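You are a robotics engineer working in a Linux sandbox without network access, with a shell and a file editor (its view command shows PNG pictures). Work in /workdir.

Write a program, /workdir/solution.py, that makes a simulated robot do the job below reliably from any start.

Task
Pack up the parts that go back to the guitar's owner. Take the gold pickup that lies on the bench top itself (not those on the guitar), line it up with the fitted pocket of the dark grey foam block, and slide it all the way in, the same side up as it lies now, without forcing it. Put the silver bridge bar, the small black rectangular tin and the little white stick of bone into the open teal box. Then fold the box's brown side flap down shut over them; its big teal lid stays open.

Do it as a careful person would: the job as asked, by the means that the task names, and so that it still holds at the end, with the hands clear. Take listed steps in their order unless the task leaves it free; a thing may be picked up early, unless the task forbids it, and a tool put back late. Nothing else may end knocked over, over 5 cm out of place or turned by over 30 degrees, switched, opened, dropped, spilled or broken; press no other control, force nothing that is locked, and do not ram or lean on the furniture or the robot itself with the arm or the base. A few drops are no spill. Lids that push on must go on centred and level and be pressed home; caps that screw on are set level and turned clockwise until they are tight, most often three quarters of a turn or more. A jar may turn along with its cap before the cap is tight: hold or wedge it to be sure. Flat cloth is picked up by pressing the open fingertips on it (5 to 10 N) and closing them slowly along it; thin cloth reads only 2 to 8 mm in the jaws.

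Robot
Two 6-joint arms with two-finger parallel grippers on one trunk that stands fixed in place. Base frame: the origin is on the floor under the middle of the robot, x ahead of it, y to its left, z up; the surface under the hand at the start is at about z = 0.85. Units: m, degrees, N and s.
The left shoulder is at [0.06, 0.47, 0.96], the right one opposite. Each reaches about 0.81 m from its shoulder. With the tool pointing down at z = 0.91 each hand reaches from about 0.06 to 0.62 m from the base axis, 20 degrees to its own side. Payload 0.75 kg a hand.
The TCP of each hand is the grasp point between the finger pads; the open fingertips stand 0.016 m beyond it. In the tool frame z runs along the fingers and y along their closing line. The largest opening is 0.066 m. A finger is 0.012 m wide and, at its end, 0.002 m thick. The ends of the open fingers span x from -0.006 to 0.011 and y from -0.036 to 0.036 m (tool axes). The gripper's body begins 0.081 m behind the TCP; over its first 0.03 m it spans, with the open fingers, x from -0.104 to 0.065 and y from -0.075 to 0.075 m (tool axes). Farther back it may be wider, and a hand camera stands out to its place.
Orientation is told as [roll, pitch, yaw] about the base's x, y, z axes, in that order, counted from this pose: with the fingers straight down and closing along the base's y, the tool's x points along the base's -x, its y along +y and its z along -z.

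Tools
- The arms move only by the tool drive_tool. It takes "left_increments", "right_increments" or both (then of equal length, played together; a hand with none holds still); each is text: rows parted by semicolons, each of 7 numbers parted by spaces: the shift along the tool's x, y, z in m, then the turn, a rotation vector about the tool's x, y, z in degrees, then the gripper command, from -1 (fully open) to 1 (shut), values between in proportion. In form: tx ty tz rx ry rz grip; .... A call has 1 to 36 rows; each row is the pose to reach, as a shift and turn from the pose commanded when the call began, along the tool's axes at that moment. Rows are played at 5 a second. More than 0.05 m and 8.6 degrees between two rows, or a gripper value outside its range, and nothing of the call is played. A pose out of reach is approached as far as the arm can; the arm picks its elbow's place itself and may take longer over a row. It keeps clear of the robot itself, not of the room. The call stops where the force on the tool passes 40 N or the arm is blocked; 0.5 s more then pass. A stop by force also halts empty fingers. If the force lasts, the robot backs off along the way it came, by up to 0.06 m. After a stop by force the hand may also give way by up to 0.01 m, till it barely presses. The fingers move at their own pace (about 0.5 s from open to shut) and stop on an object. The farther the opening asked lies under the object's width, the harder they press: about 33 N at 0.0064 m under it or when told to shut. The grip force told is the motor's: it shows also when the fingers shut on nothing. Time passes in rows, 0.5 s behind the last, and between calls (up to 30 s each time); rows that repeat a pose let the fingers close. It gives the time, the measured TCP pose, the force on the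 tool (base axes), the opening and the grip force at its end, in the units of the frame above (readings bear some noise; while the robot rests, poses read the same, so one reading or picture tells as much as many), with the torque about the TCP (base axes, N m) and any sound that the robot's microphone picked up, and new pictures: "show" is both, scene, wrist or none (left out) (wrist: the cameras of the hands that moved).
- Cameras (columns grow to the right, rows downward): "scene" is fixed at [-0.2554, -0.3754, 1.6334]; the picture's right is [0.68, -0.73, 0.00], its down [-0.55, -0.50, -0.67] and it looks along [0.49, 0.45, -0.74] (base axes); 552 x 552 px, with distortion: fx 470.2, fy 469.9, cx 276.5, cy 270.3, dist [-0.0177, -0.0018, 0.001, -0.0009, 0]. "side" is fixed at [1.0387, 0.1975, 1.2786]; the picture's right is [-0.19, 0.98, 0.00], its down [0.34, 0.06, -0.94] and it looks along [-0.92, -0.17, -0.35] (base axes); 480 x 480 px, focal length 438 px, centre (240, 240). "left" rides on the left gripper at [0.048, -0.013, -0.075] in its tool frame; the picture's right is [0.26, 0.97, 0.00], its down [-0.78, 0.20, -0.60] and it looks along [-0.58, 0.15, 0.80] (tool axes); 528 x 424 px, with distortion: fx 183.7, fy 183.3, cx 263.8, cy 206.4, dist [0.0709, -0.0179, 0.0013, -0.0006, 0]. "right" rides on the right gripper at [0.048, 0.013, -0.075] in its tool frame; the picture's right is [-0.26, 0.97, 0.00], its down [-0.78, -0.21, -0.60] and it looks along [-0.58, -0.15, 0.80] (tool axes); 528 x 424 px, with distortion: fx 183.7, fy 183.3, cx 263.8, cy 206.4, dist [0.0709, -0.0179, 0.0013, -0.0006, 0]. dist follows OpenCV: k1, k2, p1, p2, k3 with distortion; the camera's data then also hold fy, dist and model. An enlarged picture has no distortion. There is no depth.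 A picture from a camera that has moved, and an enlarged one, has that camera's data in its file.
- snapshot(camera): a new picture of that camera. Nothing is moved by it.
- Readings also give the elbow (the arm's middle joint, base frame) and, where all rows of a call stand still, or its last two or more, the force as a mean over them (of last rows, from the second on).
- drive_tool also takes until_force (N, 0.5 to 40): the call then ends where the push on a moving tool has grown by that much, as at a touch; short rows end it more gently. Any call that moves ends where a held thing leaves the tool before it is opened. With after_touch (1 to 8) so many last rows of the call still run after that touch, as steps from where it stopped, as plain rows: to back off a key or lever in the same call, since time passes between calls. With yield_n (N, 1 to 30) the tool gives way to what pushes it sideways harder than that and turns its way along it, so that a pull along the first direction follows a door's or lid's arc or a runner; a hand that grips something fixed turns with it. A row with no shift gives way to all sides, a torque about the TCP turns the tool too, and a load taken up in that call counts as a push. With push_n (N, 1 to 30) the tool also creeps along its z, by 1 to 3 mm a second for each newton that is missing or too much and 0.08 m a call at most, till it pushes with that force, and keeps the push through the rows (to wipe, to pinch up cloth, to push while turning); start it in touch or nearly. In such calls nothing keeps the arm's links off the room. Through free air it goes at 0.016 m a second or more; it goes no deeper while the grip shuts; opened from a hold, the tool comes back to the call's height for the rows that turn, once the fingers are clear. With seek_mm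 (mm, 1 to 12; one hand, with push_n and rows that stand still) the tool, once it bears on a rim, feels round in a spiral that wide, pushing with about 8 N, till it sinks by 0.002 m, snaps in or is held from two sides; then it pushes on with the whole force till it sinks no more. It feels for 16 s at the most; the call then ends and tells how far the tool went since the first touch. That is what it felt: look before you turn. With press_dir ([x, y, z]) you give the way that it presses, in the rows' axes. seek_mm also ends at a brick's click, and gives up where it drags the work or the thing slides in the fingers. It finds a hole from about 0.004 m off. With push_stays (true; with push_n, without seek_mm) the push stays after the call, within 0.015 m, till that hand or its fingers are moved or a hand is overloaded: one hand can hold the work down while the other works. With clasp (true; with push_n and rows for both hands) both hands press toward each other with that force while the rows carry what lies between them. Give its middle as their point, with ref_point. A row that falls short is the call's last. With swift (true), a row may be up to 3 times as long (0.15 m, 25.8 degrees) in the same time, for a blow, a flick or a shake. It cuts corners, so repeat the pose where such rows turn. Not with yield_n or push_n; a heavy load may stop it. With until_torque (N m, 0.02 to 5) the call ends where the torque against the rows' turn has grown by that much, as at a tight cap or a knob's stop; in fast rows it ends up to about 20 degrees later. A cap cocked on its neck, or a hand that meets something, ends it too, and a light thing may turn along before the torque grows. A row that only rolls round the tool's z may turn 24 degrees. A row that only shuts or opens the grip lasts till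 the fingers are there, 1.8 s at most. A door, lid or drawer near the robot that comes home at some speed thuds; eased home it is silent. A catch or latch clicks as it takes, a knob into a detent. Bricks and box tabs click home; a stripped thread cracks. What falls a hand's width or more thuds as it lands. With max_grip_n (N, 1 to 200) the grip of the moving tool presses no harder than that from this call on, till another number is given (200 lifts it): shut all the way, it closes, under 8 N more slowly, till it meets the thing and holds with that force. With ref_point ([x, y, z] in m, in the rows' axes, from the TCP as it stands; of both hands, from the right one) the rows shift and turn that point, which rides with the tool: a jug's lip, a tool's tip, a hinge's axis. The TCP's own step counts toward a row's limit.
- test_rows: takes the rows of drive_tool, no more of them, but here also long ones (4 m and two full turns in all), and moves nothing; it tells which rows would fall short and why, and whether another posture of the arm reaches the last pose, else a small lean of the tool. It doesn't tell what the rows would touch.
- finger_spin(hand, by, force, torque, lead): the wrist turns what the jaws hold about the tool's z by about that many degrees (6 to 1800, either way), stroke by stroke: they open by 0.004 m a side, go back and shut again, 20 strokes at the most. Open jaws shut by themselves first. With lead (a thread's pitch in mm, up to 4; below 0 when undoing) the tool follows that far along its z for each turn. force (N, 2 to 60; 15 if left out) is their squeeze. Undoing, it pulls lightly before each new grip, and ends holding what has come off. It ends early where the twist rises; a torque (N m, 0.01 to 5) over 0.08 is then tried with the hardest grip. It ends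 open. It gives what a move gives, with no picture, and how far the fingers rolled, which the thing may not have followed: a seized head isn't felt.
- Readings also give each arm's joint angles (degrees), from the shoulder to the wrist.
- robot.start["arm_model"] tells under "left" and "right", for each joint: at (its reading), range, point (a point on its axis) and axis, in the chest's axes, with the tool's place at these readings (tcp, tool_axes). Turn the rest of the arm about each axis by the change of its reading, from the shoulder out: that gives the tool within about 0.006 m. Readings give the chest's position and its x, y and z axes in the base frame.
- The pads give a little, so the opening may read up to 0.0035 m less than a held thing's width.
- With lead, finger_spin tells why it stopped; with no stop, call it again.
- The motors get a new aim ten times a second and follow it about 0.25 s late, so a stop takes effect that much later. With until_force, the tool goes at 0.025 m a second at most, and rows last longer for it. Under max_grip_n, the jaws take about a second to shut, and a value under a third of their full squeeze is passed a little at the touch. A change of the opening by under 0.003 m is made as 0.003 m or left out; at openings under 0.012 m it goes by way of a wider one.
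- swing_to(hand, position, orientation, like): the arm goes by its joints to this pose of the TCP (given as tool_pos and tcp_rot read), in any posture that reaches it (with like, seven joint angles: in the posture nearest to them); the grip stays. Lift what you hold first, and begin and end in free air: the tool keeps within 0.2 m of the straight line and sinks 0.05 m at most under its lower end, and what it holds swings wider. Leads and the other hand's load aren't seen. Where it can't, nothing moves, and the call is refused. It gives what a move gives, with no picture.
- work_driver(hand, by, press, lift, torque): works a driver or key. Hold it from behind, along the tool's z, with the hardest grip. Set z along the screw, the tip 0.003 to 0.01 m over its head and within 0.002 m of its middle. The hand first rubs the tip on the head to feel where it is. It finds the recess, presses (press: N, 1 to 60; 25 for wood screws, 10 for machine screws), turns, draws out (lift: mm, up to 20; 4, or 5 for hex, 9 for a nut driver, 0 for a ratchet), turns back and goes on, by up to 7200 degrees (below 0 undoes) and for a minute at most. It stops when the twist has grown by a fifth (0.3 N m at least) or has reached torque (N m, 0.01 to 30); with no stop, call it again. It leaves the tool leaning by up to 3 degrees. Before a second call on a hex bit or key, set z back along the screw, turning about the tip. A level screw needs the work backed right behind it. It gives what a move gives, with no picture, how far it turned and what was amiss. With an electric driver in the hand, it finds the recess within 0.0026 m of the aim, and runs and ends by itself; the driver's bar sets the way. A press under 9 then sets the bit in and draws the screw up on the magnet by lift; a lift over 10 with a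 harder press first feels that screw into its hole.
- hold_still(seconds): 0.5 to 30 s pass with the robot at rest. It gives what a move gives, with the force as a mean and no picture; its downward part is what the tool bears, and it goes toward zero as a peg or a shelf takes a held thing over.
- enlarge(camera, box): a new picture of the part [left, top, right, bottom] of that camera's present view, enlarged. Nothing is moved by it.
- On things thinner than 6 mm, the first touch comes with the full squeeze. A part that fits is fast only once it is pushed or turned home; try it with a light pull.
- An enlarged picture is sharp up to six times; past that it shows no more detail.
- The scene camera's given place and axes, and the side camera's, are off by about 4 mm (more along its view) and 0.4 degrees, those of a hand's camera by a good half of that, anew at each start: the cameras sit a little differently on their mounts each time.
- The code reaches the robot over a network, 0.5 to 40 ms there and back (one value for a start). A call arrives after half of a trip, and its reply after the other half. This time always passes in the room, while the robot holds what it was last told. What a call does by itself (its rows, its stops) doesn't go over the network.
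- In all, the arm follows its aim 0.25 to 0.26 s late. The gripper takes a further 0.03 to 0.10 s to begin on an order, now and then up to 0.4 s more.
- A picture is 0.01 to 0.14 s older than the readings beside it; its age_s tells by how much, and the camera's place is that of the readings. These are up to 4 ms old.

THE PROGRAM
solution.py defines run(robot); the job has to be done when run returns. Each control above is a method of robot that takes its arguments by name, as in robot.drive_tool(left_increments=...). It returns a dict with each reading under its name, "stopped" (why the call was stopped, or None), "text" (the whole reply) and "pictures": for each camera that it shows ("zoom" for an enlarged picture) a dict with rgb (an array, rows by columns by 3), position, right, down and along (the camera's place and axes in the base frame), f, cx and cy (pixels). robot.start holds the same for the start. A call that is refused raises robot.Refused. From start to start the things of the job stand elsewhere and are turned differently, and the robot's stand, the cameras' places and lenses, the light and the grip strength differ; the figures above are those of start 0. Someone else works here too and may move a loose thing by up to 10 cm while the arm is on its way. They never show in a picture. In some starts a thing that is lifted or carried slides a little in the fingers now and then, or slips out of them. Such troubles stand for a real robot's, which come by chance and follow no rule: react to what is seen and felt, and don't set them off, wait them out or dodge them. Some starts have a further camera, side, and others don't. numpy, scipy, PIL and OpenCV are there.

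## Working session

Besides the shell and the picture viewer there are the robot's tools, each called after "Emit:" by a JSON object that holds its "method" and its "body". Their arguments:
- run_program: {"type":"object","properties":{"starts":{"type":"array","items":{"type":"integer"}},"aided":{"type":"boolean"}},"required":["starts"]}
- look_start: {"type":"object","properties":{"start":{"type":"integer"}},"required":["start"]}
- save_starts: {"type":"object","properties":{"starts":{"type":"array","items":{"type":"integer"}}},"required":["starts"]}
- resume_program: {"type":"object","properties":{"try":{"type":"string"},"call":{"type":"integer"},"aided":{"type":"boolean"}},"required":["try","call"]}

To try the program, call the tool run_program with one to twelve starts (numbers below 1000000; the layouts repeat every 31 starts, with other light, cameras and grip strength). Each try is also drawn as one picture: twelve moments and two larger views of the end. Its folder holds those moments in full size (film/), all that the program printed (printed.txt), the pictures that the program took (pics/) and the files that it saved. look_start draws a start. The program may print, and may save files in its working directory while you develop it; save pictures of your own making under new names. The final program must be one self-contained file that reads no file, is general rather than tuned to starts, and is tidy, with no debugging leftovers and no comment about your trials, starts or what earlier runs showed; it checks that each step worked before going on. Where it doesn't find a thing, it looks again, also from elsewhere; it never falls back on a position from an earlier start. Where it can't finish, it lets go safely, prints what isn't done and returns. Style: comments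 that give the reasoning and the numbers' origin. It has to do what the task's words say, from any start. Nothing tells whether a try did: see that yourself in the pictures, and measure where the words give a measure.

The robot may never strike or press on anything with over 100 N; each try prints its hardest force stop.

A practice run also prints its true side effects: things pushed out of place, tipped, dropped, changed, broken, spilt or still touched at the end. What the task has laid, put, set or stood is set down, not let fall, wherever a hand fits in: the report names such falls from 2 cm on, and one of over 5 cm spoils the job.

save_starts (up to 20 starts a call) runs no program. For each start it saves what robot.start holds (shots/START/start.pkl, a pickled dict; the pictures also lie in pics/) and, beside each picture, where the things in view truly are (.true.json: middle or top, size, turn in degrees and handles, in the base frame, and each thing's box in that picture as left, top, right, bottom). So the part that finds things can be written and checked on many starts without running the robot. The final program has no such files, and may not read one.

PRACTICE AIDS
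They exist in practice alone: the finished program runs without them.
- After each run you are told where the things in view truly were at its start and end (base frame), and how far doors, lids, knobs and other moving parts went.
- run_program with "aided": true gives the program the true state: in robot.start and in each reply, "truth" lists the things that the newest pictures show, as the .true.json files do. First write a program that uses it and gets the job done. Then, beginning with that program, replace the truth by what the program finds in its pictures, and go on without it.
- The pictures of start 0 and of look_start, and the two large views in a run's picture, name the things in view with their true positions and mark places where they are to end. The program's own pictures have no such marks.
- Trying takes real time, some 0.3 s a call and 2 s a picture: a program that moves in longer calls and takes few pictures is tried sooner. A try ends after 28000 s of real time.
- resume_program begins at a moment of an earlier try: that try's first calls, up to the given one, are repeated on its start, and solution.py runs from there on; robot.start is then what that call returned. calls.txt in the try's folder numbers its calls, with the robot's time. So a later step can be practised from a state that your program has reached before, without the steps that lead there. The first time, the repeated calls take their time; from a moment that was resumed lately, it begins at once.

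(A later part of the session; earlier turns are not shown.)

Emit:
{"method": "run_program", "body": {"starts": [193,194,195,196,197,198,199]}}

```text
start 193: the program ran to its end; ended at 330 s after 184 calls; force stops 0; side effects: none; picture: runs/059_start193/film.png
truly, at the start (base frame, m): new neck pickup middle [0.405, 0.253, 0.865], turned 32.0 degrees; foam tray pocket top [0.41, 0.122, 0.854], turned 156.0 degrees; nickel guitar bridge middle [0.423, -0.329, 0.857], turned 44.0 degrees; pickup box top [0.413, -0.082, 0.853], turned 64.0 degrees; pick tin middle [0.44, -0.212, 0.854], turned -13.0 degrees; bone nut blank middle [0.506, -0.445, 0.854], turned 15.0 degrees; box flap middle [0.377, -0.157, 0.932], turned to 126.0 degrees (shut 0.0, open 170.0); box lid middle [0.321, -0.037, 0.974], turned to 118.2 degrees (shut 0.0, open 175.0); foam tray middle [0.41, 0.118, 0.862], turned 156.0 degrees; pickup box middle [0.413, -0.082, 0.878], turned 64.0 degrees; pick tin lid middle [0.44, -0.213, 0.86], turned to -0.0 degrees (shut 0.0, open 120.0); gold control knob middle [0.548, 0.122, 0.857], turned -90.0 degrees; guitar pick middle [0.546, -0.3, 0.851], turned -80.0 degrees; guitar pick middle [0.546, -0.371, 0.851], turned 40.0 degrees; gold control knob middle [0.57, 0.16, 0.857], turned -90.0 degrees; gold control knob middle [0.552, -0.115, 0.857], turned -90.0 degrees
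truly, at the end (base frame, m): new neck pickup middle [0.406, 0.129, 0.869], turned 157.0 degrees; foam tray pocket top [0.406, 0.128, 0.854], turned 157.0 degrees; nickel guitar bridge middle [0.43, -0.062, 0.86], turned -27.0 degrees; pickup box top [0.413, -0.084, 0.853], turned 64.0 degrees; pick tin middle [0.414, -0.107, 0.857], turned -118.0 degrees; bone nut blank middle [0.373, -0.083, 0.857], turned 66.0 degrees; box flap middle [0.398, -0.115, 0.907], turned to -0.0 degrees (shut 0.0, open 170.0); felt oil dauber middle [0.56, 0.38, 0.877], turned -55.0 degrees; felt polishing block middle [0.575, 0.465, 0.864], turned -114.0 degrees; soldering block middle [0.57, -0.535, 0.859], turned -90.0 degrees; guitar pick middle [0.546, -0.371, 0.851], turned 40.0 degrees; oil pad tin middle [0.58, 0.56, 0.856], turned -90.0 degrees; guitar pick middle [0.546, -0.3, 0.851], turned -80.0 degrees
truly, parts that move: box flap turns from 0 (shut) to 170 (open) degrees: 126 at the start, -0 to 126.1 on the way, -0 at the end; box lid turns from 0 (shut) to 175 (open) degrees: 118.2 at the start, 118.2 to 118.4 on the way, 118.4 at the end; pick tin lid turns from 0 (shut) to 120 (open) degrees: -0 at the start, -0 to 1.4 on the way, -0 at the end; neck tone pot shaft turns from 0 (shut) to 300 (open) degrees: 95 at the start, 95 to 95 on the way, 95 at the end; vibrato arm turns from 0 (shut) to 130 (open) degrees: 0 at the start, 0 to 0 on the way, 0 at the end
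Done.

start 194: the program ran to its end; ended at 337 s after 187 calls; force stops 0; side effects: none; picture: runs/059_start194/film.png
truly, at the start (base frame, m): new neck pickup middle [0.287, 0.367, 0.865], turned 84.0 degrees; foam tray pocket top [0.326, 0.236, 0.854], turned -9.0 degrees; nickel guitar bridge middle [0.423, -0.272, 0.857], turned -86.0 degrees; pick tin middle [0.498, -0.36, 0.854], turned -86.0 degrees; bone nut blank middle [0.467, -0.193, 0.854], turned 35.0 degrees; box flap middle [0.412, 0.061, 0.932], turned to 126.0 degrees (shut 0.0, open 170.0); box lid middle [0.459, -0.063, 0.974], turned to 118.2 degrees (shut 0.0, open 175.0); pickup box middle [0.371, -0.01, 0.878], turned -121.0 degrees; foam tray middle [0.326, 0.24, 0.862], turned -9.0 degrees; gold control knob middle [0.552, -0.065, 0.857], turned -90.0 degrees; gold control knob middle [0.548, 0.172, 0.857], turned -90.0 degrees; guitar pick middle [0.546, -0.25, 0.851], turned -80.0 degrees; gold control knob middle [0.57, 0.21, 0.857], turned -90.0 degrees; pick tin lid middle [0.497, -0.36, 0.86], turned to -0.0 degrees (shut 0.0, open 120.0); guitar pick middle [0.546, -0.321, 0.851], turned 40.0 degrees; gold control knob middle [0.585, 0.28, 0.857], turned -90.0 degrees
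truly, at the end (base frame, m): new neck pickup middle [0.318, 0.23, 0.869], turned -9.0 degrees; foam tray pocket top [0.317, 0.231, 0.854], turned -9.0 degrees; nickel guitar bridge middle [0.383, 0.015, 0.86], turned 149.0 degrees; pick tin middle [0.383, -0.032, 0.857], turned -120.0 degrees; bone nut blank middle [0.348, -0.013, 0.857], turned 59.0 degrees; box flap middle [0.388, 0.018, 0.907], turned to -0.0 degrees (shut 0.0, open 170.0); foam tray middle [0.317, 0.234, 0.862], turned -9.0 degrees; felt oil dauber middle [0.56, 0.43, 0.877], turned -55.0 degrees; felt polishing block middle [0.575, 0.515, 0.864], turned -114.0 degrees; soldering block middle [0.57, -0.485, 0.859], turned -90.0 degrees; oil pad tin middle [0.58, 0.61, 0.856], turned -90.0 degrees; guitar pick middle [0.546, -0.321, 0.851], turned 40.0 degrees
truly, parts that move: box flap turns from 0 (shut) to 170 (open) degrees: 126 at the start, -0 to 126 on the way, -0 at the end; box lid turns from 0 (shut) to 175 (open) degrees: 118.2 at the start, 118.2 to 118.4 on the way, 118.4 at the end; pick tin lid turns from 0 (shut) to 120 (open) degrees: -0 at the start, -0 to -0 on the way, -0 at the end; neck tone pot shaft turns from 0 (shut) to 300 (open) degrees: 95 at the start, 95 to 95 on the way, 95 at the end
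Done.

start 195: the program ran to its end; ended at 355 s after 188 calls; force stops 0; side effects: none; picture: runs/059_start195/film.png
truly, at the start (base frame, m): new neck pickup middle [0.332, 0.492, 0.865], turned 155.0 degrees; foam tray pocket top [0.351, 0.154, 0.854], turned -115.0 degrees; nickel guitar bridge middle [0.32, -0.202, 0.857], turned -166.0 degrees; pickup box top [0.282, -0.062, 0.853], turned -160.0 degrees; pick tin middle [0.434, -0.188, 0.854], turned -166.0 degrees; bone nut blank middle [0.411, -0.253, 0.854], turned -121.0 degrees; box flap middle [0.359, -0.033, 0.932], turned to 126.0 degrees (shut 0.0, open 170.0); box lid middle [0.316, -0.158, 0.974], turned to 118.2 degrees (shut 0.0, open 175.0); pickup box middle [0.282, -0.062, 0.878], turned -160.0 degrees; pick tin lid middle [0.434, -0.187, 0.86], turned to -0.0 degrees (shut 0.0, open 120.0); foam tray middle [0.355, 0.153, 0.862], turned -115.0 degrees; guitar pick middle [0.496, -0.2, 0.851], turned -80.0 degrees; guitar pick middle [0.496, -0.271, 0.851], turned 40.0 degrees; gold control knob middle [0.502, -0.015, 0.857], turned -90.0 degrees; gold control knob middle [0.498, 0.222, 0.857], turned -90.0 degrees; alcohol pad dish middle [0.615, -0.24, 0.858], turned -90.0 degrees
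truly, at the end (base frame, m): new neck pickup middle [0.343, 0.152, 0.869], turned 65.0 degrees; foam tray pocket top [0.344, 0.153, 0.854], turned -115.0 degrees; nickel guitar bridge middle [0.312, -0.052, 0.86], turned 150.0 degrees; pickup box top [0.282, -0.061, 0.853], turned -160.0 degrees; pick tin middle [0.28, -0.09, 0.857], turned 18.0 degrees; bone nut blank middle [0.25, -0.062, 0.857], turned 20.0 degrees; box flap middle [0.314, -0.049, 0.907], turned to -0.0 degrees (shut 0.0, open 170.0); felt oil dauber middle [0.51, 0.48, 0.877], turned -55.0 degrees; box lid middle [0.317, -0.157, 0.974], turned to 118.4 degrees (shut 0.0, open 175.0); soldering block middle [0.52, -0.435, 0.859], turned -90.0 degrees; felt polishing block middle [0.525, 0.565, 0.864], turned -114.0 degrees; brass wool tip cleaner middle [0.55, -0.62, 0.863], turned -90.0 degrees; oil pad tin middle [0.53, 0.66, 0.856], turned -90.0 degrees; guitar pick middle [0.496, -0.271, 0.851], turned 40.0 degrees; gold control knob middle [0.535, 0.33, 0.857], turned -90.0 degrees; foam tray middle [0.347, 0.152, 0.862], turned -115.0 degrees
truly, parts that move: box flap turns from 0 (shut) to 170 (open) degrees: 126 at the start, -0 to 126.1 on the way, -0 at the end; box lid turns from 0 (shut) to 175 (open) degrees: 118.2 at the start, 118.2 to 118.4 on the way, 118.4 at the end; pick tin lid turns from 0 (shut) to 120 (open) degrees: -0 at the start, -0 to -0 on the way, -0 at the end; neck tone pot shaft turns from 0 (shut) to 300 (open) degrees: 95 at the start, 95 to 95 on the way, 95 at the end; bridge tone pot shaft turns from 0 (shut) to 300 (open) degrees: 205 at the start, 205 to 205 on the way, 205 at the end; meter key slides from 0 (shut) to 2 (open) mm: -0 at the start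, -0 to -0 on the way, -0 at the end; vibrato arm turns from 0 (shut) to 130 (open) degrees: 0 at the start, 0 to 0 on the way, 0 at the end
Done.

start 196: the program ran to its end; ended at 318 s after 180 calls; force stops 0; side effects: none; picture: runs/059_start196/film.png
truly, at the start (base frame, m): new neck pickup middle [0.374, 0.277, 0.865], turned 127.0 degrees; foam tray pocket top [0.319, 0.113, 0.854], turned -80.0 degrees; nickel guitar bridge middle [0.293, -0.261, 0.857], turned -87.0 degrees; pickup box top [0.371, -0.062, 0.853], turned 109.0 degrees; pick tin middle [0.366, -0.301, 0.854], turned 26.0 degrees; bone nut blank middle [0.465, -0.331, 0.854], turned 100.0 degrees; box flap middle [0.398, -0.14, 0.932], turned to 126.0 degrees (shut 0.0, open 170.0); box lid middle [0.274, -0.095, 0.974], turned to 118.2 degrees (shut 0.0, open 175.0); foam tray middle [0.322, 0.115, 0.862], turned -80.0 degrees; pickup box middle [0.371, -0.062, 0.878], turned 109.0 degrees; pick tin lid middle [0.366, -0.302, 0.86], turned to -0.0 degrees (shut 0.0, open 120.0); gold control knob middle [0.498, 0.172, 0.857], turned -90.0 degrees; gold control knob middle [0.502, -0.065, 0.857], turned -90.0 degrees; gold control knob middle [0.52, 0.21, 0.857], turned -90.0 degrees; guitar pick middle [0.496, -0.25, 0.851], turned -80.0 degrees; guitar pick middle [0.496, -0.321, 0.851], turned 40.0 degrees
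truly, at the end (base frame, m): new neck pickup middle [0.311, 0.12, 0.869], turned 100.0 degrees; foam tray pocket top [0.311, 0.119, 0.854], turned -80.0 degrees; nickel guitar bridge middle [0.39, -0.049, 0.86], turned 114.0 degrees; pickup box top [0.366, -0.059, 0.853], turned 110.0 degrees; pick tin middle [0.355, -0.085, 0.857], turned 21.0 degrees; bone nut blank middle [0.338, -0.049, 0.857], turned 20.0 degrees; box flap middle [0.378, -0.091, 0.907], turned to -0.0 degrees (shut 0.0, open 170.0); felt oil dauber middle [0.51, 0.43, 0.877], turned -55.0 degrees; soldering block middle [0.52, -0.485, 0.859], turned -90.0 degrees; felt polishing block middle [0.525, 0.515, 0.864], turned -114.0 degrees; guitar pick middle [0.496, -0.321, 0.851], turned 40.0 degrees; oil pad tin middle [0.53, 0.61, 0.856], turned -90.0 degrees; brass wool tip cleaner middle [0.55, -0.67, 0.863], turned -90.0 degrees; box lid middle [0.27, -0.094, 0.974], turned to 118.4 degrees (shut 0.0, open 175.0); guitar pick middle [0.496, -0.25, 0.851], turned -80.0 degrees; guitar pick middle [0.592, -0.379, 0.853], turned 110.0 degrees
truly, parts that move: box flap turns from 0 (shut) to 170 (open) degrees: 126 at the start, -0 to 126.1 on the way, -0 at the end; box lid turns from 0 (shut) to 175 (open) degrees: 118.2 at the start, 118.1 to 118.4 on the way, 118.4 at the end; pick tin lid turns from 0 (shut) to 120 (open) degrees: -0 at the start, -0 to -0 on the way, -0 at the end; neck tone pot shaft turns from 0 (shut) to 300 (open) degrees: 95 at the start, 95 to 95 on the way, 95 at the end; vibrato arm turns from 0 (shut) to 130 (open) degrees: 0 at the start, 0 to 0 on the way, 0 at the end; vibrato rocker turns from -2 (shut) to 12 (open) degrees: -0 at the start, -0 to -0 on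 the way, -0 at the end
Done.

start 197: the program ran to its end; ended at 346 s after 189 calls; force stops 0; side effects: none; picture: runs/059_start197/film.png
truly, at the start (base frame, m): new neck pickup middle [0.418, 0.422, 0.865], turned 16.0 degrees; foam tray pocket top [0.325, 0.161, 0.854], turned 63.0 degrees; nickel guitar bridge middle [0.373, -0.357, 0.857], turned -100.0 degrees; pickup box top [0.404, -0.103, 0.853], turned 132.0 degrees; pick tin middle [0.463, -0.273, 0.854], turned -50.0 degrees; bone nut blank middle [0.47, -0.363, 0.854], turned 111.0 degrees; box flap middle [0.459, -0.164, 0.932], turned to 126.0 degrees (shut 0.0, open 170.0); box lid middle [0.327, -0.171, 0.974], turned to 118.2 degrees (shut 0.0, open 175.0); foam tray middle [0.321, 0.162, 0.862], turned 63.0 degrees; pickup box middle [0.404, -0.103, 0.878], turned 132.0 degrees; pick tin lid middle [0.463, -0.273, 0.86], turned to -0.0 degrees (shut 0.0, open 120.0); guitar pick middle [0.546, -0.25, 0.851], turned -80.0 degrees; gold control knob middle [0.548, 0.172, 0.857], turned -90.0 degrees; guitar pick middle [0.546, -0.321, 0.851], turned 40.0 degrees; gold control knob middle [0.552, -0.065, 0.857], turned -90.0 degrees; gold control knob middle [0.57, 0.21, 0.857], turned -90.0 degrees
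truly, at the end (base frame, m): new neck pickup middle [0.316, 0.157, 0.869], turned -118.0 degrees; foam tray pocket top [0.317, 0.158, 0.854], turned 62.0 degrees; nickel guitar bridge middle [0.423, -0.08, 0.86], turned 132.0 degrees; pickup box top [0.403, -0.099, 0.853], turned 132.0 degrees; pick tin middle [0.408, -0.122, 0.857], turned 41.0 degrees; bone nut blank middle [0.383, -0.094, 0.857], turned -138.0 degrees; box flap middle [0.426, -0.124, 0.907], turned to -0.0 degrees (shut 0.0, open 170.0); box lid middle [0.326, -0.168, 0.974], turned to 118.5 degrees (shut 0.0, open 175.0); felt oil dauber middle [0.56, 0.43, 0.877], turned -55.0 degrees; soldering block middle [0.57, -0.485, 0.859], turned -90.0 degrees; felt polishing block middle [0.575, 0.515, 0.864], turned -114.0 degrees; foam tray middle [0.314, 0.159, 0.862], turned 62.0 degrees; guitar pick middle [0.546, -0.321, 0.851], turned 40.0 degrees; oil pad tin middle [0.58, 0.61, 0.856], turned -90.0 degrees
truly, parts that move: box flap turns from 0 (shut) to 170 (open) degrees: 126 at the start, -0 to 126 on the way, -0 at the end; box lid turns from 0 (shut) to 175 (open) degrees: 118.2 at the start, 118.2 to 118.5 on the way, 118.5 at the end; pick tin lid turns from 0 (shut) to 120 (open) degrees: -0 at the start, -0 to -0 on the way, -0 at the end; neck tone pot shaft turns from 0 (shut) to 300 (open) degrees: 95 at the start, 95 to 95 on the way, 95 at the end; bridge tone pot shaft turns from 0 (shut) to 300 (open) degrees: 205 at the start, 205 to 205 on the way, 205 at the end; meter key slides from 0 (shut) to 2 (open) mm: -0 at the start, -0 to -0 on the way, -0 at the end; vibrato arm turns from 0 (shut) to 130 (open) degrees: 0 at the start, 0 to 0 on the way, 0 at the end; vibrato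 rocker turns from -2 (shut) to 12 (open) degrees: -0 at the start, -0 to -0 on the way, -0 at the end
Done.

start 198: the program ran to its end; ended at 444 s after 238 calls; force stops 2, the hardest at 40 N; side effects: none; picture: runs/059_start198/film.png
truly, at the start (base frame, m): new neck pickup middle [0.266, 0.209, 0.865], turned 17.0 degrees; foam tray pocket top [0.362, 0.076, 0.854], turned 25.0 degrees; nickel guitar bridge middle [0.273, -0.31, 0.857], turned -113.0 degrees; pickup box top [0.374, -0.117, 0.853], turned -166.0 degrees; pick tin middle [0.403, -0.288, 0.854], turned -137.0 degrees; bone nut blank middle [0.451, -0.456, 0.854], turned 148.0 degrees; box flap middle [0.454, -0.097, 0.932], turned to 126.0 degrees (shut 0.0, open 170.0); box lid middle [0.398, -0.217, 0.974], turned to 118.2 degrees (shut 0.0, open 175.0); foam tray middle [0.36, 0.079, 0.862], turned 25.0 degrees; pickup box middle [0.374, -0.117, 0.878], turned -166.0 degrees; pick tin lid middle [0.403, -0.288, 0.86], turned to -0.0 degrees (shut 0.0, open 120.0); gold control knob middle [0.498, 0.122, 0.857], turned -90.0 degrees; gold control knob middle [0.502, -0.115, 0.857], turned -90.0 degrees; gold control knob middle [0.52, 0.16, 0.857], turned -90.0 degrees; guitar pick middle [0.496, -0.3, 0.851], turned -80.0 degrees; guitar pick middle [0.496, -0.371, 0.851], turned 40.0 degrees
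truly, at the end (base frame, m): new neck pickup middle [0.365, 0.083, 0.869], turned 25.0 degrees; foam tray pocket top [0.365, 0.083, 0.854], turned 25.0 degrees; nickel guitar bridge middle [0.404, -0.106, 0.86], turned 105.0 degrees; pickup box top [0.375, -0.116, 0.853], turned -166.0 degrees; pick tin middle [0.368, -0.141, 0.857], turned -168.0 degrees; bone nut blank middle [0.359, -0.1, 0.857], turned 14.0 degrees; box flap middle [0.408, -0.107, 0.907], turned to -0.0 degrees (shut 0.0, open 170.0); box lid middle [0.399, -0.216, 0.974], turned to 118.4 degrees (shut 0.0, open 175.0); felt oil dauber middle [0.51, 0.38, 0.877], turned -55.0 degrees; soldering block middle [0.52, -0.535, 0.859], turned -90.0 degrees; guitar pick middle [0.496, -0.371, 0.851], turned 40.0 degrees; guitar pick middle [0.496, -0.3, 0.851], turned -80.0 degrees; gold guitar bridge middle [0.505, 0.695, 0.857], turned -76.0 degrees; guitar pick middle [0.592, -0.429, 0.853], turned 110.0 degrees; pick tin lid middle [0.368, -0.14, 0.863], turned to -0.0 degrees (shut 0.0, open 120.0)
truly, parts that move: box flap turns from 0 (shut) to 170 (open) degrees: 126 at the start, -0 to 126.1 on the way, -0 at the end; box lid turns from 0 (shut) to 175 (open) degrees: 118.2 at the start, 118.2 to 118.4 on the way, 118.4 at the end; pick tin lid turns from 0 (shut) to 120 (open) degrees: -0 at the start, -0 to 19.1 on the way, -0 at the end; neck tone pot shaft turns from 0 (shut) to 300 (open) degrees: 95 at the start, 95 to 95 on the way, 95 at the end; vibrato arm turns from 0 (shut) to 130 (open) degrees: 0 at the start, 0 to 0 on the way, 0 at the end; vibrato rocker turns from -2 (shut) to 12 (open) degrees: -0 at the start, -0 to -0 on the way, -0 at the end; bridge tone pot shaft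 turns from 0 (shut) to 300 (open) degrees: 205 at the start, 205 to 205 on the way, 205 at the end
Trouble: the left arm was stopped (stopped in row 7 (left hand): the held thing left the tool; the commanded pose is now the measured one).
Trouble: the left arm was stopped (stopped in row 6 (left hand): the held thing left the tool; the commanded pose is now the measured one).
Done.

start 199: the program ran to its end; ended at 354 s after 190 calls; force stops 0; side effects: none; picture: runs/059_start199/film.png
truly, at the start (base frame, m): new neck pickup middle [0.43, 0.276, 0.865], turned -119.0 degrees; foam tray pocket top [0.423, 0.048, 0.854], turned 112.0 degrees; nickel guitar bridge middle [0.447, -0.222, 0.857], turned 133.0 degrees; pickup box top [0.326, -0.129, 0.853], turned -172.0 degrees; pick tin middle [0.468, -0.414, 0.854], turned -2.0 degrees; bone nut blank middle [0.449, -0.324, 0.854], turned -39.0 degrees; box flap middle [0.408, -0.117, 0.932], turned to 126.0 degrees (shut 0.0, open 170.0); box lid middle [0.341, -0.231, 0.974], turned to 118.2 degrees (shut 0.0, open 175.0); foam tray middle [0.42, 0.046, 0.862], turned 112.0 degrees; pickup box middle [0.326, -0.129, 0.878], turned -172.0 degrees; gold control knob middle [0.548, 0.122, 0.857], turned -90.0 degrees; gold control knob middle [0.552, -0.115, 0.857], turned -90.0 degrees; gold control knob middle [0.57, 0.16, 0.857], turned -90.0 degrees; pick tin lid middle [0.468, -0.415, 0.86], turned to -0.0 degrees (shut 0.0, open 120.0); guitar pick middle [0.546, -0.3, 0.851], turned -80.0 degrees; gold control knob middle [0.585, 0.23, 0.857], turned -90.0 degrees
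truly, at the end (base frame, m): new neck pickup middle [0.426, 0.057, 0.869], turned -68.0 degrees; foam tray pocket top [0.427, 0.056, 0.854], turned 112.0 degrees; nickel guitar bridge middle [0.355, -0.13, 0.86], turned -82.0 degrees; pickup box top [0.325, -0.13, 0.853], turned -171.0 degrees; pick tin middle [0.319, -0.153, 0.857], turned -171.0 degrees; bone nut blank middle [0.313, -0.112, 0.857], turned -171.0 degrees; box flap middle [0.359, -0.125, 0.907], turned to -0.0 degrees (shut 0.0, open 170.0); box lid middle [0.341, -0.232, 0.974], turned to 118.4 degrees (shut 0.0, open 175.0); soldering block middle [0.57, -0.535, 0.859], turned -90.0 degrees; felt oil dauber middle [0.56, 0.38, 0.877], turned -55.0 degrees; felt polishing block middle [0.575, 0.465, 0.864], turned -114.0 degrees; guitar pick middle [0.546, -0.371, 0.851], turned 40.0 degrees; pick tin lid middle [0.318, -0.152, 0.863], turned to -0.0 degrees (shut 0.0, open 120.0); guitar pick middle [0.546, -0.3, 0.851], turned -80.0 degrees
truly, parts that move: box flap turns from 0 (shut) to 170 (open) degrees: 126 at the start, -0 to 126.1 on the way, -0 at the end; box lid turns from 0 (shut) to 175 (open) degrees: 118.2 at the start, 118.2 to 118.4 on the way, 118.4 at the end; pick tin lid turns from 0 (shut) to 120 (open) degrees: -0 at the start, -0 to -0 on the way, -0 at the end; neck tone pot shaft turns from 0 (shut) to 300 (open) degrees: 95 at the start, 95 to 95 on the way, 95 at the end; bridge tone pot shaft turns from 0 (shut) to 300 (open) degrees: 205 at the start, 205 to 205 on the way, 205 at the end; vibrato arm turns from 0 (shut) to 130 (open) degrees: 0 at the start, 0 to 0 on the way, 0 at the end; vibrato rocker turns from -2 (shut) to 12 (open) degrees: -0 at the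 start, -0 to -0 on the way, -0 at the end
Done.
```

```bash
cd /workdir && cat src/e_hand.py src/f_plan.py
```

```text
# ----------------------------------------------------------------------------
# The hand: its bulk, its camera, and getting about without touching anything
# ----------------------------------------------------------------------------

# Sections of a finger in the tool frame, mm: z, x from, x to, thickness.
FINGER = np.array([(-78, -30, 27, 24), (-56, -30, 27, 24), (-19, -15, 18, 19), (16, -6, 11, 3)])


def finger_balls(opening):
    """Both fingers as balls: rows of x, y, z and radius."""
    z, share, side = grid([14.5, 12, 9, 5, 0, -6, -13, -21, -31, -43, -56, -70], np.linspace(0, 1, 4), (1, -1))
    low, high, thick = (np.interp(z, FINGER[:, 0], column) for column in FINGER.T[1:])
    return np.c_[low + thick / 2 + share * (high - low - thick), side * (opening / MM + thick) / 2,
                 z, thick / 2] * MM


def packed_balls(*spans):
    """Balls of 13 mm that fill a block, given by its ranges in mm."""
    centres = grid(*(np.linspace(a + 10, b - 10, round((b - a - 20) / 15) + 1) for a, b in spans))
    return np.c_[np.transpose(centres), np.full(len(centres[0]), 13)] * MM


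BODY = np.vstack([packed_balls((-46, 30), (-76, 76), (-112, -78)),  # the fingers' rail
                  packed_balls((-106, -30), (-28, 28), (-150, -79)),  # the bracket opposite the camera
                  packed_balls((25, 66), (-28, 28), (-100, -62)),  # the camera
                  [(0, 0, z, 0.045) for z in (-0.13, -0.16, -0.19, -0.22)]])  # the wrist
FOREARM = np.array([(0, 0, z, 0.04) for z in np.arange(0.1, 0.3, 0.03)])


def clutter_height(x, y):
    """What the hand's body keeps above. x counts from the zones' far end, where low knobs lie."""
    tall = np.where(y > 0.3, -0.03, 0.015)  # the guitar lies behind them; far left, tools stand among them
    return TABLE + np.select([x > tall, x > -0.03], [0.06, 0.02], 0.01)


def fingertip_shape():
    """The ends of the open fingers as the hand camera sees them."""
    faces, blanks = [], []
    for side in (1, -1):
        tip = np.array([(-1.25, 0, 16), (9.1, 0, 16), (9.1, 2, 16)])
        waist = np.array([(-13.3, 3.2, -19), (17.5, 3.5, -19), (15.05, 19, -19)])
        tip, waist, root = ((ring + (0, 33, 0)) * (1, side, 1) for ring in (tip, waist, 1.3 * waist - 0.3 * tip))
        faces += walls(tip, waist, DARK)[1:]
        blanks += walls(waist, root, DARK)[1:]
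    return Shape(faces, blanks, spacing=1.5)


def crowding(gap):
    """Cost of a clearance: nothing from 12 mm on, and ruled out at none."""
    return np.inf if gap <= 0 else max(0, 1 - gap / (12 * MM)) ** 2


class Hand(Arm):
    def __init__(self, robot, side, things):
        super().__init__(robot, side)
        self.things = things
        self.camera = Camera(robot, side)
        self.mount = inverse(self.read) @ self.camera.plain.pose
        self.calibrated = False
        self.dazzled = False  # whether much of the last picture was blown out by the bench's glare
        # The thing in the fingers, its pose in the tool frame, and the tool's pose as it was taken.
        self.load, self.hold, self.origin = None, None, None

    def masked(self, view, hide_load=True):
        """Mark the fingers, their feet and the load as in the way."""
        view.free[:] = 1
        for side in (1, -1):
            rings = [[(x, side * (self.width / 2 / MM + y), z + 1) for x in (low, high) for y in (-1, thick)]
                     for z, low, high, thick in FINGER[1:]]
            foot = [(x, side * y, -52) for x in (-60, 20) for y in (self.width / 2 / MM, 80)]
            for part in (rings[0] + rings[1], rings[1] + rings[2], foot):
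                view.hide(carry(self.pose, np.array(part) * MM))
        if self.load and hide_load:
            view.hide(carry(self.pose @ self.hold, self.load.shape.points * 1.05))
        return view

    def look(self, points, hide_load=True):
        self.camera.plain.pose = self.pose @ self.mount
        view = self.camera.zoom(points)
        self.dazzled = (view.image.min(-1) > 245).mean() > 0.25
        return self.masked(view, hide_load)

    def hide_arm(self, view):
        """Mark the arm as in the way of a fixed camera: its bright trim can pass for the bone."""
        forearm, tool = self.frames(self.q)
        joints = np.array([self.shoulder - (0, 0, 0.12), self.shoulder, forearm[:3, 3],
                           (tool @ shift(z=-self.links[2]))[:3, 3], (tool @ shift(z=-0.06))[:3, 3]])
        for ends in zip(joints, joints[1:]):
            view.hide(np.vstack([end + 0.035 * CORNERS for end in ends]))
        for balls in (BODY, finger_balls(self.width)):
            view.hide(np.vstack([centre + 0.015 * CORNERS for centre in carry(tool, balls[:, :3])]))

    def faces(self, thing):
        """Whether most of the thing is in the camera's picture, and near."""
        view = self.masked_plain()
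        near = np.linalg.norm((thing.pose - view.pose)[:3, 3]) < 0.35
        in_picture = view.shows(view.pixels(thing.outline())).mean() > 0.6
        return near and in_picture and self.sees(self.q, thing.marks(), [thing])

    def masked_plain(self):
        self.camera.plain.pose = self.pose @ self.mount
        return self.masked(self.camera.plain)

    def sight_fingers(self):
        """Fit the open fingers, which tell how the camera really sits on the hand."""
        shape = fingertip_shape()
        self.camera.plain.pose = self.mount
        view = self.camera.zoom(shape.points * (1.3, 1.2, 1.3))
        return best_of(Sighting(view, shape, start, np.repeat([2.5 * MM, 1e-5], 3), 4 * MM)
                       for start in shift(*grid(*[(-3.5 * MM, 0, 3.5 * MM)] * 3)))

    def gap(self, centres, radii, ignore=(), wary=True):
        """Least distance from balls to the known things, less the doubt about their places."""
        solids = [(thing.pose @ frame, half, 2 if thing.seen_by is self else 10 if self.calibrated else 25)
                  for thing in self.things if thing.pose is not None and thing not in ignore
                  for frame, half in thing.solids]
        if not solids:
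            return np.inf
        frames, halves, doubts = (np.array(part) for part in zip(*solids))
        frames = inverse(frames)
        local = frames[:, :3, :3] @ centres.reshape(-1, 3).T + frames[:, :3, 3:]
        outside = np.maximum(np.abs(local) - halves[..., None], 0)
        distance = np.sqrt((outside * outside).sum(1)) - wary * doubts[:, None] * MM
        return (distance.min(0).reshape(centres.shape[:-1]) - radii).min()

    def clearance(self, q, opening=None, ignore=()):
        """Least room around fingers, load, hand and forearm over a stack of joint angles."""
        forearm, tool = self.frames(q)
        front = finger_balls(self.width if opening is None else opening)
        if self.load:
            points = carry(self.hold, self.load.shape.points[::4])
            front = np.vstack([front, np.c_[points, np.full(len(points), MM)]])
        body = np.concatenate([carry(tool, BODY[:, :3]), carry(forearm, FOREARM[:, :3])], 1)
        radii = np.r_[BODY[:, 3], FOREARM[:, 3]]
        ground = clutter_height(body[..., 0] + radii - self.things[0].zone[0, 1], body[..., 1])
        return min((body[..., 2] - radii - ground).min(), self.gap(body, radii),
                   self.gap(carry(tool, front[:, :3]), front[:, 3], ignore))

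    def sees(self, q, points, ignore=()):
        """Whether the box, the one tall thing, leaves the camera's sight of the points free."""
        eye = (self.pose_at(q) @ self.mount)[:3, 3]
        ray = np.linspace(points + 0.05 * (eye - points), eye, 60)
        return self.gap(ray, 0, [*ignore, *self.things[1:]], wary=False) > 2 * MM

    def choose(self, paths, costs, extra_cost, purpose):
        """The cheapest of many tool paths that the arm can follow: its index and joint angles.

        Costs count in radians of lean. extra_cost(index, joint angles) is dear to
        work out, so it is asked only of paths that can still win.
        """
        batches = np.array_split(paths, len(paths) // 1000 + 1)  # to spare memory
        q = np.concatenate([self.joints_for(batch) for batch in batches])
        spare = self.spare(q).min(-1)
        costs = costs + 0.3 * np.clip(1 - spare / (15 * DEG), 0, 1) + 0.02 * np.abs(q[:, 0, 5] - self.q[5])
        best, least = None, np.inf
        for index in np.argsort(costs):
            if costs[index] >= least:
                break
            if spare[index] > 0:
                total = costs[index] + extra_cost(index, q[index])
                if total < least:
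                    best, least = index, total
        if best is None:
            raise Trouble(f"the {self.side} hand has no room to {purpose}")
        return best, q[best]

    def heading(self, point):
        """A turn about z that makes x point from the shoulder toward the point."""
        return turn("z", np.arctan2(*(point - self.shoulder)[1::-1]))

    def vantage(self, points, distance, outward=0, sideways=0, spin=0, ignore=()):
        """Joint angles that aim the fingers at the points, as near as may be to the view asked for."""
        point = points.mean(0)
        leans = np.arange(-40, 51, 10)
        far, out, side, spun = grid((1, 1.3, 1.7), leans, leans[:-1], np.arange(-150, 151, 30))
        poses = (shift(*point) @ self.heading(point) @ turn("y", -out * DEG) @ turn("x", side * DEG)
                 @ turn("z", spun * DEG) @ DOWN @ shift(z=-far * distance))
        costs = 0.7 * (far - 1) + (np.hypot(out - outward, side - sideways) + 0.15 * np.abs(spun - spin)) * DEG

        def extra_cost(_, q):
            return crowding(self.clearance(q) - 8 * MM) if self.sees(q[0], points, ignore) else np.inf

        return self.choose(poses[:, None], costs, extra_cost, "look")[1][0]

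    def exits(self, q, height):
        """Postures at that height above and around q, leaning out as far as reach needs."""
        pose = self.pose_at(q)
        heading = self.heading(pose[:3, 3])
        leaned = heading @ turn("y", -np.arange(0, 50, 8) * DEG) @ heading.T @ shift(*-pose[:3, 3]) @ pose
        back = self.joints_for(pose @ shift(z=max(height - pose[2, 3], 0) / pose[2, 2]))
        if self.spare(back) > 2 * DEG:
            yield 0, back
        for aside, way in [(0, 0), *zip(*grid((0.05, 0.11, 0.18), np.arange(8) * 45 * DEG))]:
            x, y = pose[:2, 3] + aside * np.array([np.cos(way), np.sin(way)])
            postures = self.joints_for(shift(x, y, max(height, pose[2, 3])) @ leaned)
            yield from ((aside, posture) for posture in postures[self.spare(postures) > 2 * DEG][:1])

    def route(self, goal):
        """The lowest way to goal that keeps 15 mm from things, or as much as its ends do."""
        ends = np.array([self.q, goal])
        room = min(15 * MM, self.clearance(ends) - 2 * MM)
        x, _, z = (self.pose_at(ends) @ TIP)[:, :3, 3].T
        low = z.min()
        # A load stays over the bare bench, where it can be taken up again should it slip.
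        bare = self.things[0].zone[0] + (0.04, 0)
        near, far = (min(bare[0], x.min() - 0.01), max(bare[1], x.max() + 0.01)) if self.load else (-1, 1)

        def clear(a, b):
            steps = self.subdivide([a, b], 0.015)
            x, _, z = (self.pose_at(steps) @ TIP)[:, :3, 3].T
            return z.min() > low - 8 * MM and near < x.min() and x.max() < far and self.clearance(steps) >= room

        if clear(*ends):
            return [goal]
        for height in np.arange(low + 0.035, TABLE + 0.34, 0.025):
            outs, ins = ([way for way in self.exits(end, height) if clear(end, way[1])] for end in ends)
            for (_, a), (_, b) in sorted(((a, b) for a in outs for b in ins), key=lambda p: p[0][0] + p[1][0]):
                if clear(a, b):
                    return [a, b, goal]
        raise Trouble(f"the {self.side} hand finds no free way")

    def travel(self, goal):
        self.follow(self.route(goal))

    def draw_back(self, distance):
        """Leave along the fingers or straight up, whichever is freer; stop short under an overhang."""
        ways, choices = np.linspace(0.3, 1, 5) * distance, []
        for q in self.joints_for(np.array([self.pose @ shift(z=-ways), shift(z=ways) @ self.pose])):
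            for k, way in enumerate(ways):
                room = min(8 * MM, self.clearance(q[k:k + 1]), self.clearance(q[:k + 1], ignore=self.things))
                choices.append((room + 0.05 * way + min(self.spare(q[k]), 0), q[k]))
        self.follow([max(choices, key=lambda choice: choice[0])[1]], 0.012)

    def go_straight(self, poses, stride=0.01, free=True):
        """Follow tool poses that lie close together."""
        q = self.joints_for(np.array(poses))
        if self.spare(q).min() < -2 * DEG:
            raise Trouble(f"the {self.side} hand cannot reach")
        self.follow(q, stride, free)


# ----------------------------------------------------------------------------
# Choosing how to take, seat, set down and fold. Each plan weighs many tool
# paths and gives back the one that leans least and has room and reach.
# ----------------------------------------------------------------------------

FINGER_ROOM = 12 * MM  # the fingers open this much wider than the thing
RELEASE = 7 * MM  # and this much to let go of it
LIFT = 38 * MM  # a first lift, which keeps a part below the overhang of lid and flap
# Where each part is to lie in the box (x, y, yaw; x toward the wall farthest from the arm).
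# Apart, they leave room for the fingers.
SLOTS = {"bridge": (0.05, 0, np.pi / 2), "tin": (-0.008, -0.032, 0), "bone": (-0.008, 0.016, 0)}
HOVER = np.array([75, 50, 25, 12, 0]) * MM  # heights of an approach, along the tool


def plan_grasp(hand, thing, onward=None):
    """Returns the tool pose in the thing's frame and the width between the fingers.

    onward(hold) adds the cost of what is to be done with the thing, held that way.
    """
    length, width, top = thing.size
    if thing.small:
        along, spin, pitch, roll, spine = grid(np.arange(-3, 4) * length / 8, (0, 180, 90, 270),
                                               np.arange(-48, 49, 12), np.arange(-30, 31, 10), [False])
        height, highest = 1.5 * MM, 0.75 * top
    else:
        # The fingers cannot enter the pocket, so they leave the pickup's lowest 9 mm free.
        # Where the foam shields its flanks, the spine on its back can still be pinched.
        along, spin, pitch, roll, spine = grid([0], (0, 180), np.arange(-30, 31, 10), [0], (False, True))
        height, highest = np.where(spine, 21, 9) * MM, 23.5 * MM
    endwise = spin % 180 == 90
    widths = np.select([endwise, spine], [length, SPINE_WIDTH * MM], width)
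    pitch, roll = pitch * DEG, roll * DEG
    height = height + 6 * MM * np.abs(np.sin(pitch)) + (widths / 2 + 2 * MM) * np.abs(np.sin(roll))
    grasps = (shift(along, 0, height) @ turn("z", spin * DEG) @ turn("y", pitch) @ turn("x", roll)
              @ DOWN @ inverse(TIP))
    costs = np.abs(pitch) + 3 * np.abs(roll) + 2.5 * np.abs(along) / length + 0.7 * endwise + 3 * spine
    # Rolled sideways, one fingertip stands higher than the other; it still has to catch the flank well.
    lopsided = (widths + 2 * MM) * np.abs(np.sin(roll)) > 0.6 * min(top, 10 * MM)
    costs[(widths + FINGER_ROOM > WIDE_OPEN) | (endwise & (along != 0)) | (height > highest) | lopsided] = np.inf

    def extra_cost(index, q):
        soft = [hand.things[1]] if spine[index] else []  # beside the spine a fingertip may dent the foam
        cost = crowding(hand.clearance(q, widths[index] + FINGER_ROOM, ignore=[thing, *soft]))
        return cost + onward(inverse(grasps[index])) if onward and cost < np.inf else cost

    best, _ = hand.choose(thing.pose @ grasps[:, None] @ shift(z=-HOVER), costs, extra_cost,
                          f"take the {thing.name}")
    return grasps[best], widths[best]


def plan_pressing(hand, thing):
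    """Tool poses that set the shut fingertips on the thing's top.

    They come in along the fingers, but end straight down: leaning fingers would shove the thing ahead.
    """
    leans = np.arange(-60, 61, 12) * DEG
    along, lean_x, lean_y, spin = grid((0, -0.3, 0.3), leans, leans, np.arange(0, 360, 30) * DEG)
    lean = np.hypot(lean_x, lean_y)
    top = thing.size[2] + 6 * MM * np.sin(lean)  # the fingertips' lowest corner touches first
    presses = (thing.pose @ shift(along * thing.size[0], 0, top)
               @ turn("x", lean_x) @ turn("y", lean_y) @ turn("z", spin) @ DOWN @ inverse(TIP))
    above, back = np.array([(12, 12, 12, 0), (38, 13, 0, 0)]) * MM
    paths = shift(z=above) @ presses[:, None] @ shift(z=-back)
    best, _ = hand.choose(paths, lean + np.abs(along), lambda _, q: crowding(hand.clearance(q, 0, ignore=[thing])),
                          f"touch the {thing.name}")
    return paths[best]


def plan_dragging(hand, thing, press):
    """Tool poses from press on that slide a hemmed-in thing toward open bench."""
    way, far = grid(np.arange(0, 360, 20) * DEG, (0.025, 0.05))
    steps = far[:, None] * np.linspace(0, 1, 4)
    slides = shift(np.cos(way)[:, None] * steps, np.sin(way)[:, None] * steps)
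    outlines = carry(slides @ thing.pose, thing.upright.points[::8])
    gaps = np.array([[hand.gap(points, 0, [thing], wary=False) for points in slide] for slide in outlines])
    # What counts is the room above where it ends, up to the height of the hand's body.
    columns = (slides[:, -1] @ thing.pose)[:, None, :3, 3] + np.outer((0.01, 0.05, 0.09, 0.13), (0, 0, 1))
    costs = -20 * np.array([min(hand.gap(column, 0, [thing], wary=False), 0.1) for column in columns])
    near, far = thing.zone[0] + (0.03, 0)
    x = outlines[:, -1, :, 0]
    costs[(gaps[:, 1:].min(1) <= 0) | (x.min(1) < near) | (x.max(1) > far)] = np.inf
    best, _ = hand.choose(slides @ press, costs, lambda _, q: crowding(hand.clearance(q, 0, ignore=[thing])),
                          f"drag the {thing.name} out")
    return slides[best] @ press


def seating_poses(corner):
    """The pickup's way into the pocket, in the foam's frame; corner is a pair of signs.

    It has only 0.8 mm of play a side, less than the arm can aim. So it is tipped
    until one corner hangs 9 mm under its neighbours, that corner is dipped in short
    of the pocket's corner, and the pickup is levelled while it leans on those two
    walls, which square it up. The light block slides away from any push, so the
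    push has to go on all the while, faster than the arm strays (up to 3 mm).
    """
    # Inward from the pocket's corner and above the rim (mm), share of the tilt.
    inward, above, tilt = np.array([(4.3, 22, 1), (4.3, 6, 1), (4.3, -6, 1), (-1.5, -6, 0.87), (-4.5, -6.5, 0.5),
                                    (-6, -7, 0), (-5.7, -7.5, 0)]).T
    sx, sy = corner
    return (shift(sx * (POCKET[0] / 2 - inward) * MM, sy * (POCKET[1] / 2 - inward) * MM, (FOAM_TOP + above) * MM)
            @ turn("y", sx * tilt * 7.5 * DEG) @ turn("x", -sy * tilt * 14 * DEG)
            @ shift(-sx * PICKUP_BODY[0] / 2 * MM, -sy * PICKUP_BODY[1] / 2 * MM))


def plan_seating(hand, foam, hold):
    """Returns the pickup's poses in the foam's frame, and what they cost."""
    ways = np.array([seating_poses(corner) @ turn("z", spin)
                     for corner in zip(*grid((1, -1), (1, -1))) for spin in (0, np.pi)])
    paths = foam.pose @ ways @ inverse(hold)

    def extra_cost(_, q):
        return crowding(hand.clearance(q, PICKUP_BODY[1] * MM + FINGER_ROOM, ignore=[foam]))

    best, q = hand.choose(paths, 0.3 * np.arccos(-paths[:, 0, 2, 2]), extra_cost, "seat the pickup")
    return ways[best], extra_cost(best, q)


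def plan_placing(hand, box):
    """Tool poses in the box's frame that lower the load to the floor, as near its slot as may be.

    The fingers widen upward, so near a wall the hand has to lean away from it.
    """
    far = np.round(yaw_of(inverse(box.pose) @ hand.heading(box.pose[:3, 3])) / (90 * DEG)) * 90 * DEG
    slot = turn("z", far) @ flat(*SLOTS[hand.load.name])
    places, leans = np.arange(-44, 45, 8) * MM, np.arange(-24, 25, 8) * DEG
    x, y, yaw, lean_x, lean_y = grid(places, places, np.arange(0, 360, 30) * DEG, leans, leans)
    parts = shift(x, y) @ turn("x", lean_x) @ turn("y", lean_y) @ turn("z", yaw)
    corners = carry(parts, np.transpose(grid((-0.5, 0.5), (-0.5, 0.5), [0])) * hand.load.size)
    tools = parts @ inverse(hand.hold)
    tips = carry(tools, finger_balls(hand.width + RELEASE)[:8, :3])
    drop = -np.minimum(corners[..., 2].min(1), tips[..., 2].min(1) - MM)  # of its middle, once let go
    askew = hand.load.size[0] / 2 * np.abs(np.sin(yaw - yaw_of(slot)))  # how far its ends stray
    costs = 20 * (np.hypot(x - slot[0, 3], y - slot[1, 3]) + askew) + 25 * drop + 0.3 * np.hypot(lean_x, lean_y)
    # The load stays 5 mm from the walls, and the fingers cross the rim well inside it.
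    fits = ((np.abs(corners[..., :2]).max((1, 2)) < 57 * MM) & (drop < 12 * MM)
            & (np.abs((tools @ shift(z=-0.04))[:, :2, 3]).max(1) < 36 * MM))
    paths = shift(z=np.array([72, 50, 32, 16, BOX_FLOOR]) * MM + drop[fits, None]) @ tools[fits, None]
    packed = [thing for thing in hand.things if thing.small]

    def extra_cost(_, q):  # at worst a fingertip may brush a part that lies in the box already
        if hand.clearance(q, hand.width + RELEASE, ignore=packed) <= 0:
            return np.inf
        return min(crowding(hand.clearance(q, hand.width + RELEASE)), 2)

    best, _ = hand.choose(box.pose @ paths, costs[fits], extra_cost, f"set the {hand.load.name} down")
    return paths[best]


def fingertip_arc(start):
    """The shut fingertips' way from behind the flap to its closed place: x, z from the hinge.

    Up to upright the flap's edge rides on the side of the fingers, which rise a
    little faster than it does, so that they lift it and do not shove the light
    box. From there the tips press on its back, 48 mm from the hinge, and they aim
    8 mm past shut, which presses the flap home with about 8 N.
    """
    angle = np.linspace(start, 0, 13)
    raised = np.clip((angle - 90 * DEG) / (36 * DEG), 0, 1)
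    radius = np.interp(angle, [80 * DEG, 90 * DEG], [48, 61.7])
    drop = np.interp(angle, [80 * DEG, 90 * DEG], [0, 12]) + 6 * raised
    arc = np.c_[radius * np.cos(angle) - 9 * np.sin(angle), radius * np.sin(angle) - drop]
    behind = arc[0] + (-10 * np.sin(start), 8 * max(np.cos(start), 0))
    return np.vstack([behind + (0, 35), behind + (0, 12), behind, arc, arc[-1] - (0, 8)])


def plan_folding(hands, box, start):
    """Which hand is to fold the flap down from the angle start, and its tool poses in the box's frame."""
    y, spin, out, side = grid((-20, -35, 0), np.arange(0, 360, 30) * DEG, np.arange(0, 41, 10) * DEG,
                              np.arange(-20, 21, 10) * DEG)
    x, z = (fingertip_arc(start) + FLAP_HINGE[[0, 2], 3]).T
    solids, seen_by, plans = box.solids, box.seen_by, []
    for hand, change in zip(hands, (0, 0.3)):  # changing hands has to be worth it
        heading = turn("z", -yaw_of(box.pose)) @ hand.heading(box.pose[:3, 3])
        turns = heading @ turn("y", -out) @ turn("x", side) @ heading.T @ turn("z", spin) @ DOWN
        paths = shift(x * MM, y[:, None] * MM, z * MM) @ turns[:, None] @ inverse(TIP)
        # The fingers' backs slope, and so does a hand that leans over the flap: both would bear down on it.
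        costs = (np.hypot(out, side) + 0.4 * np.abs(np.sin(spin)) + 3 * np.maximum(-turns[:, 0, 2], 0)
                 + 0.004 * np.abs(y + 20))
        box.solids, box.seen_by = solids[:-1], hand  # the flap itself is to be touched
        try:
            best, q = hand.choose(box.pose @ paths, costs, lambda _, q: crowding(hand.clearance(q, 0)), "fold")
            plans.append((change + costs[best] + crowding(hand.clearance(q, 0)), hand, paths[best]))
        except Trouble:
            continue
        finally:
            box.solids, box.seen_by = solids, seen_by
    if not plans:
        raise Trouble("neither hand has room to fold the flap")
    return min(plans, key=lambda plan: plan[0])[1:]
```

View /workdir/runs/059_start198/film.png

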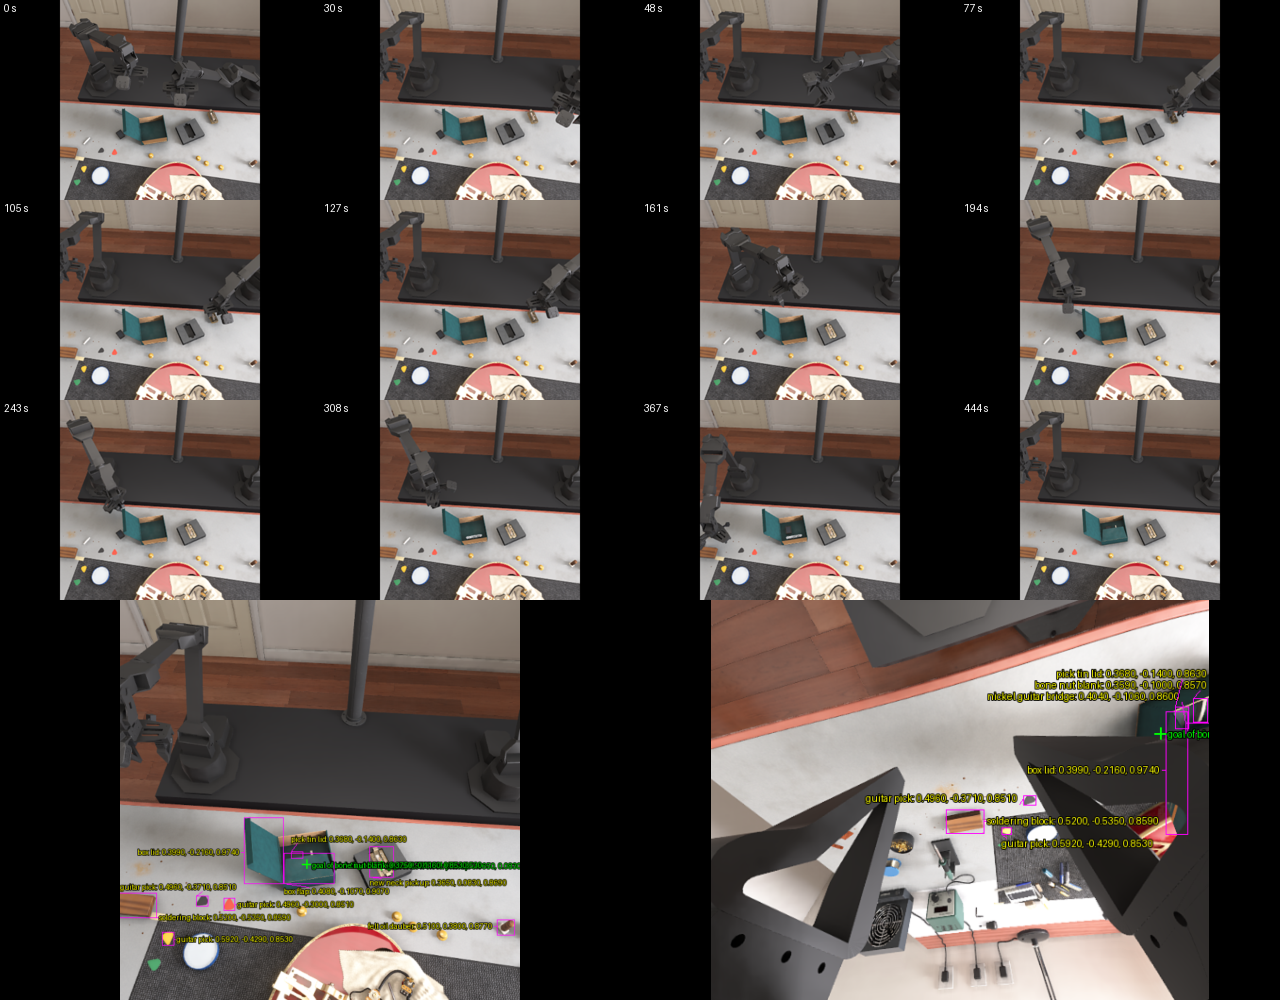

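```bash
cd /workdir && cmp solution.py tmp/solution_final3.py && echo same; grep -c "left the tool" runs/05[789]_*/printed.txt | grep -v ":0"; grep -L "^Done\." runs/05[789]_*/printed.txt; ls -d runs/05[789]_* | wc -l; grep -n -i -E "trial|earlier run|start [0-9]|debug|TODO" solution.py
```

```text
same
runs/057_start171/printed.txt:1
runs/057_start179/printed.txt:1
runs/058_start181/printed.txt:1
runs/058_start184/printed.txt:1
runs/058_start187/printed.txt:1
runs/059_start198/printed.txt:2
31
```

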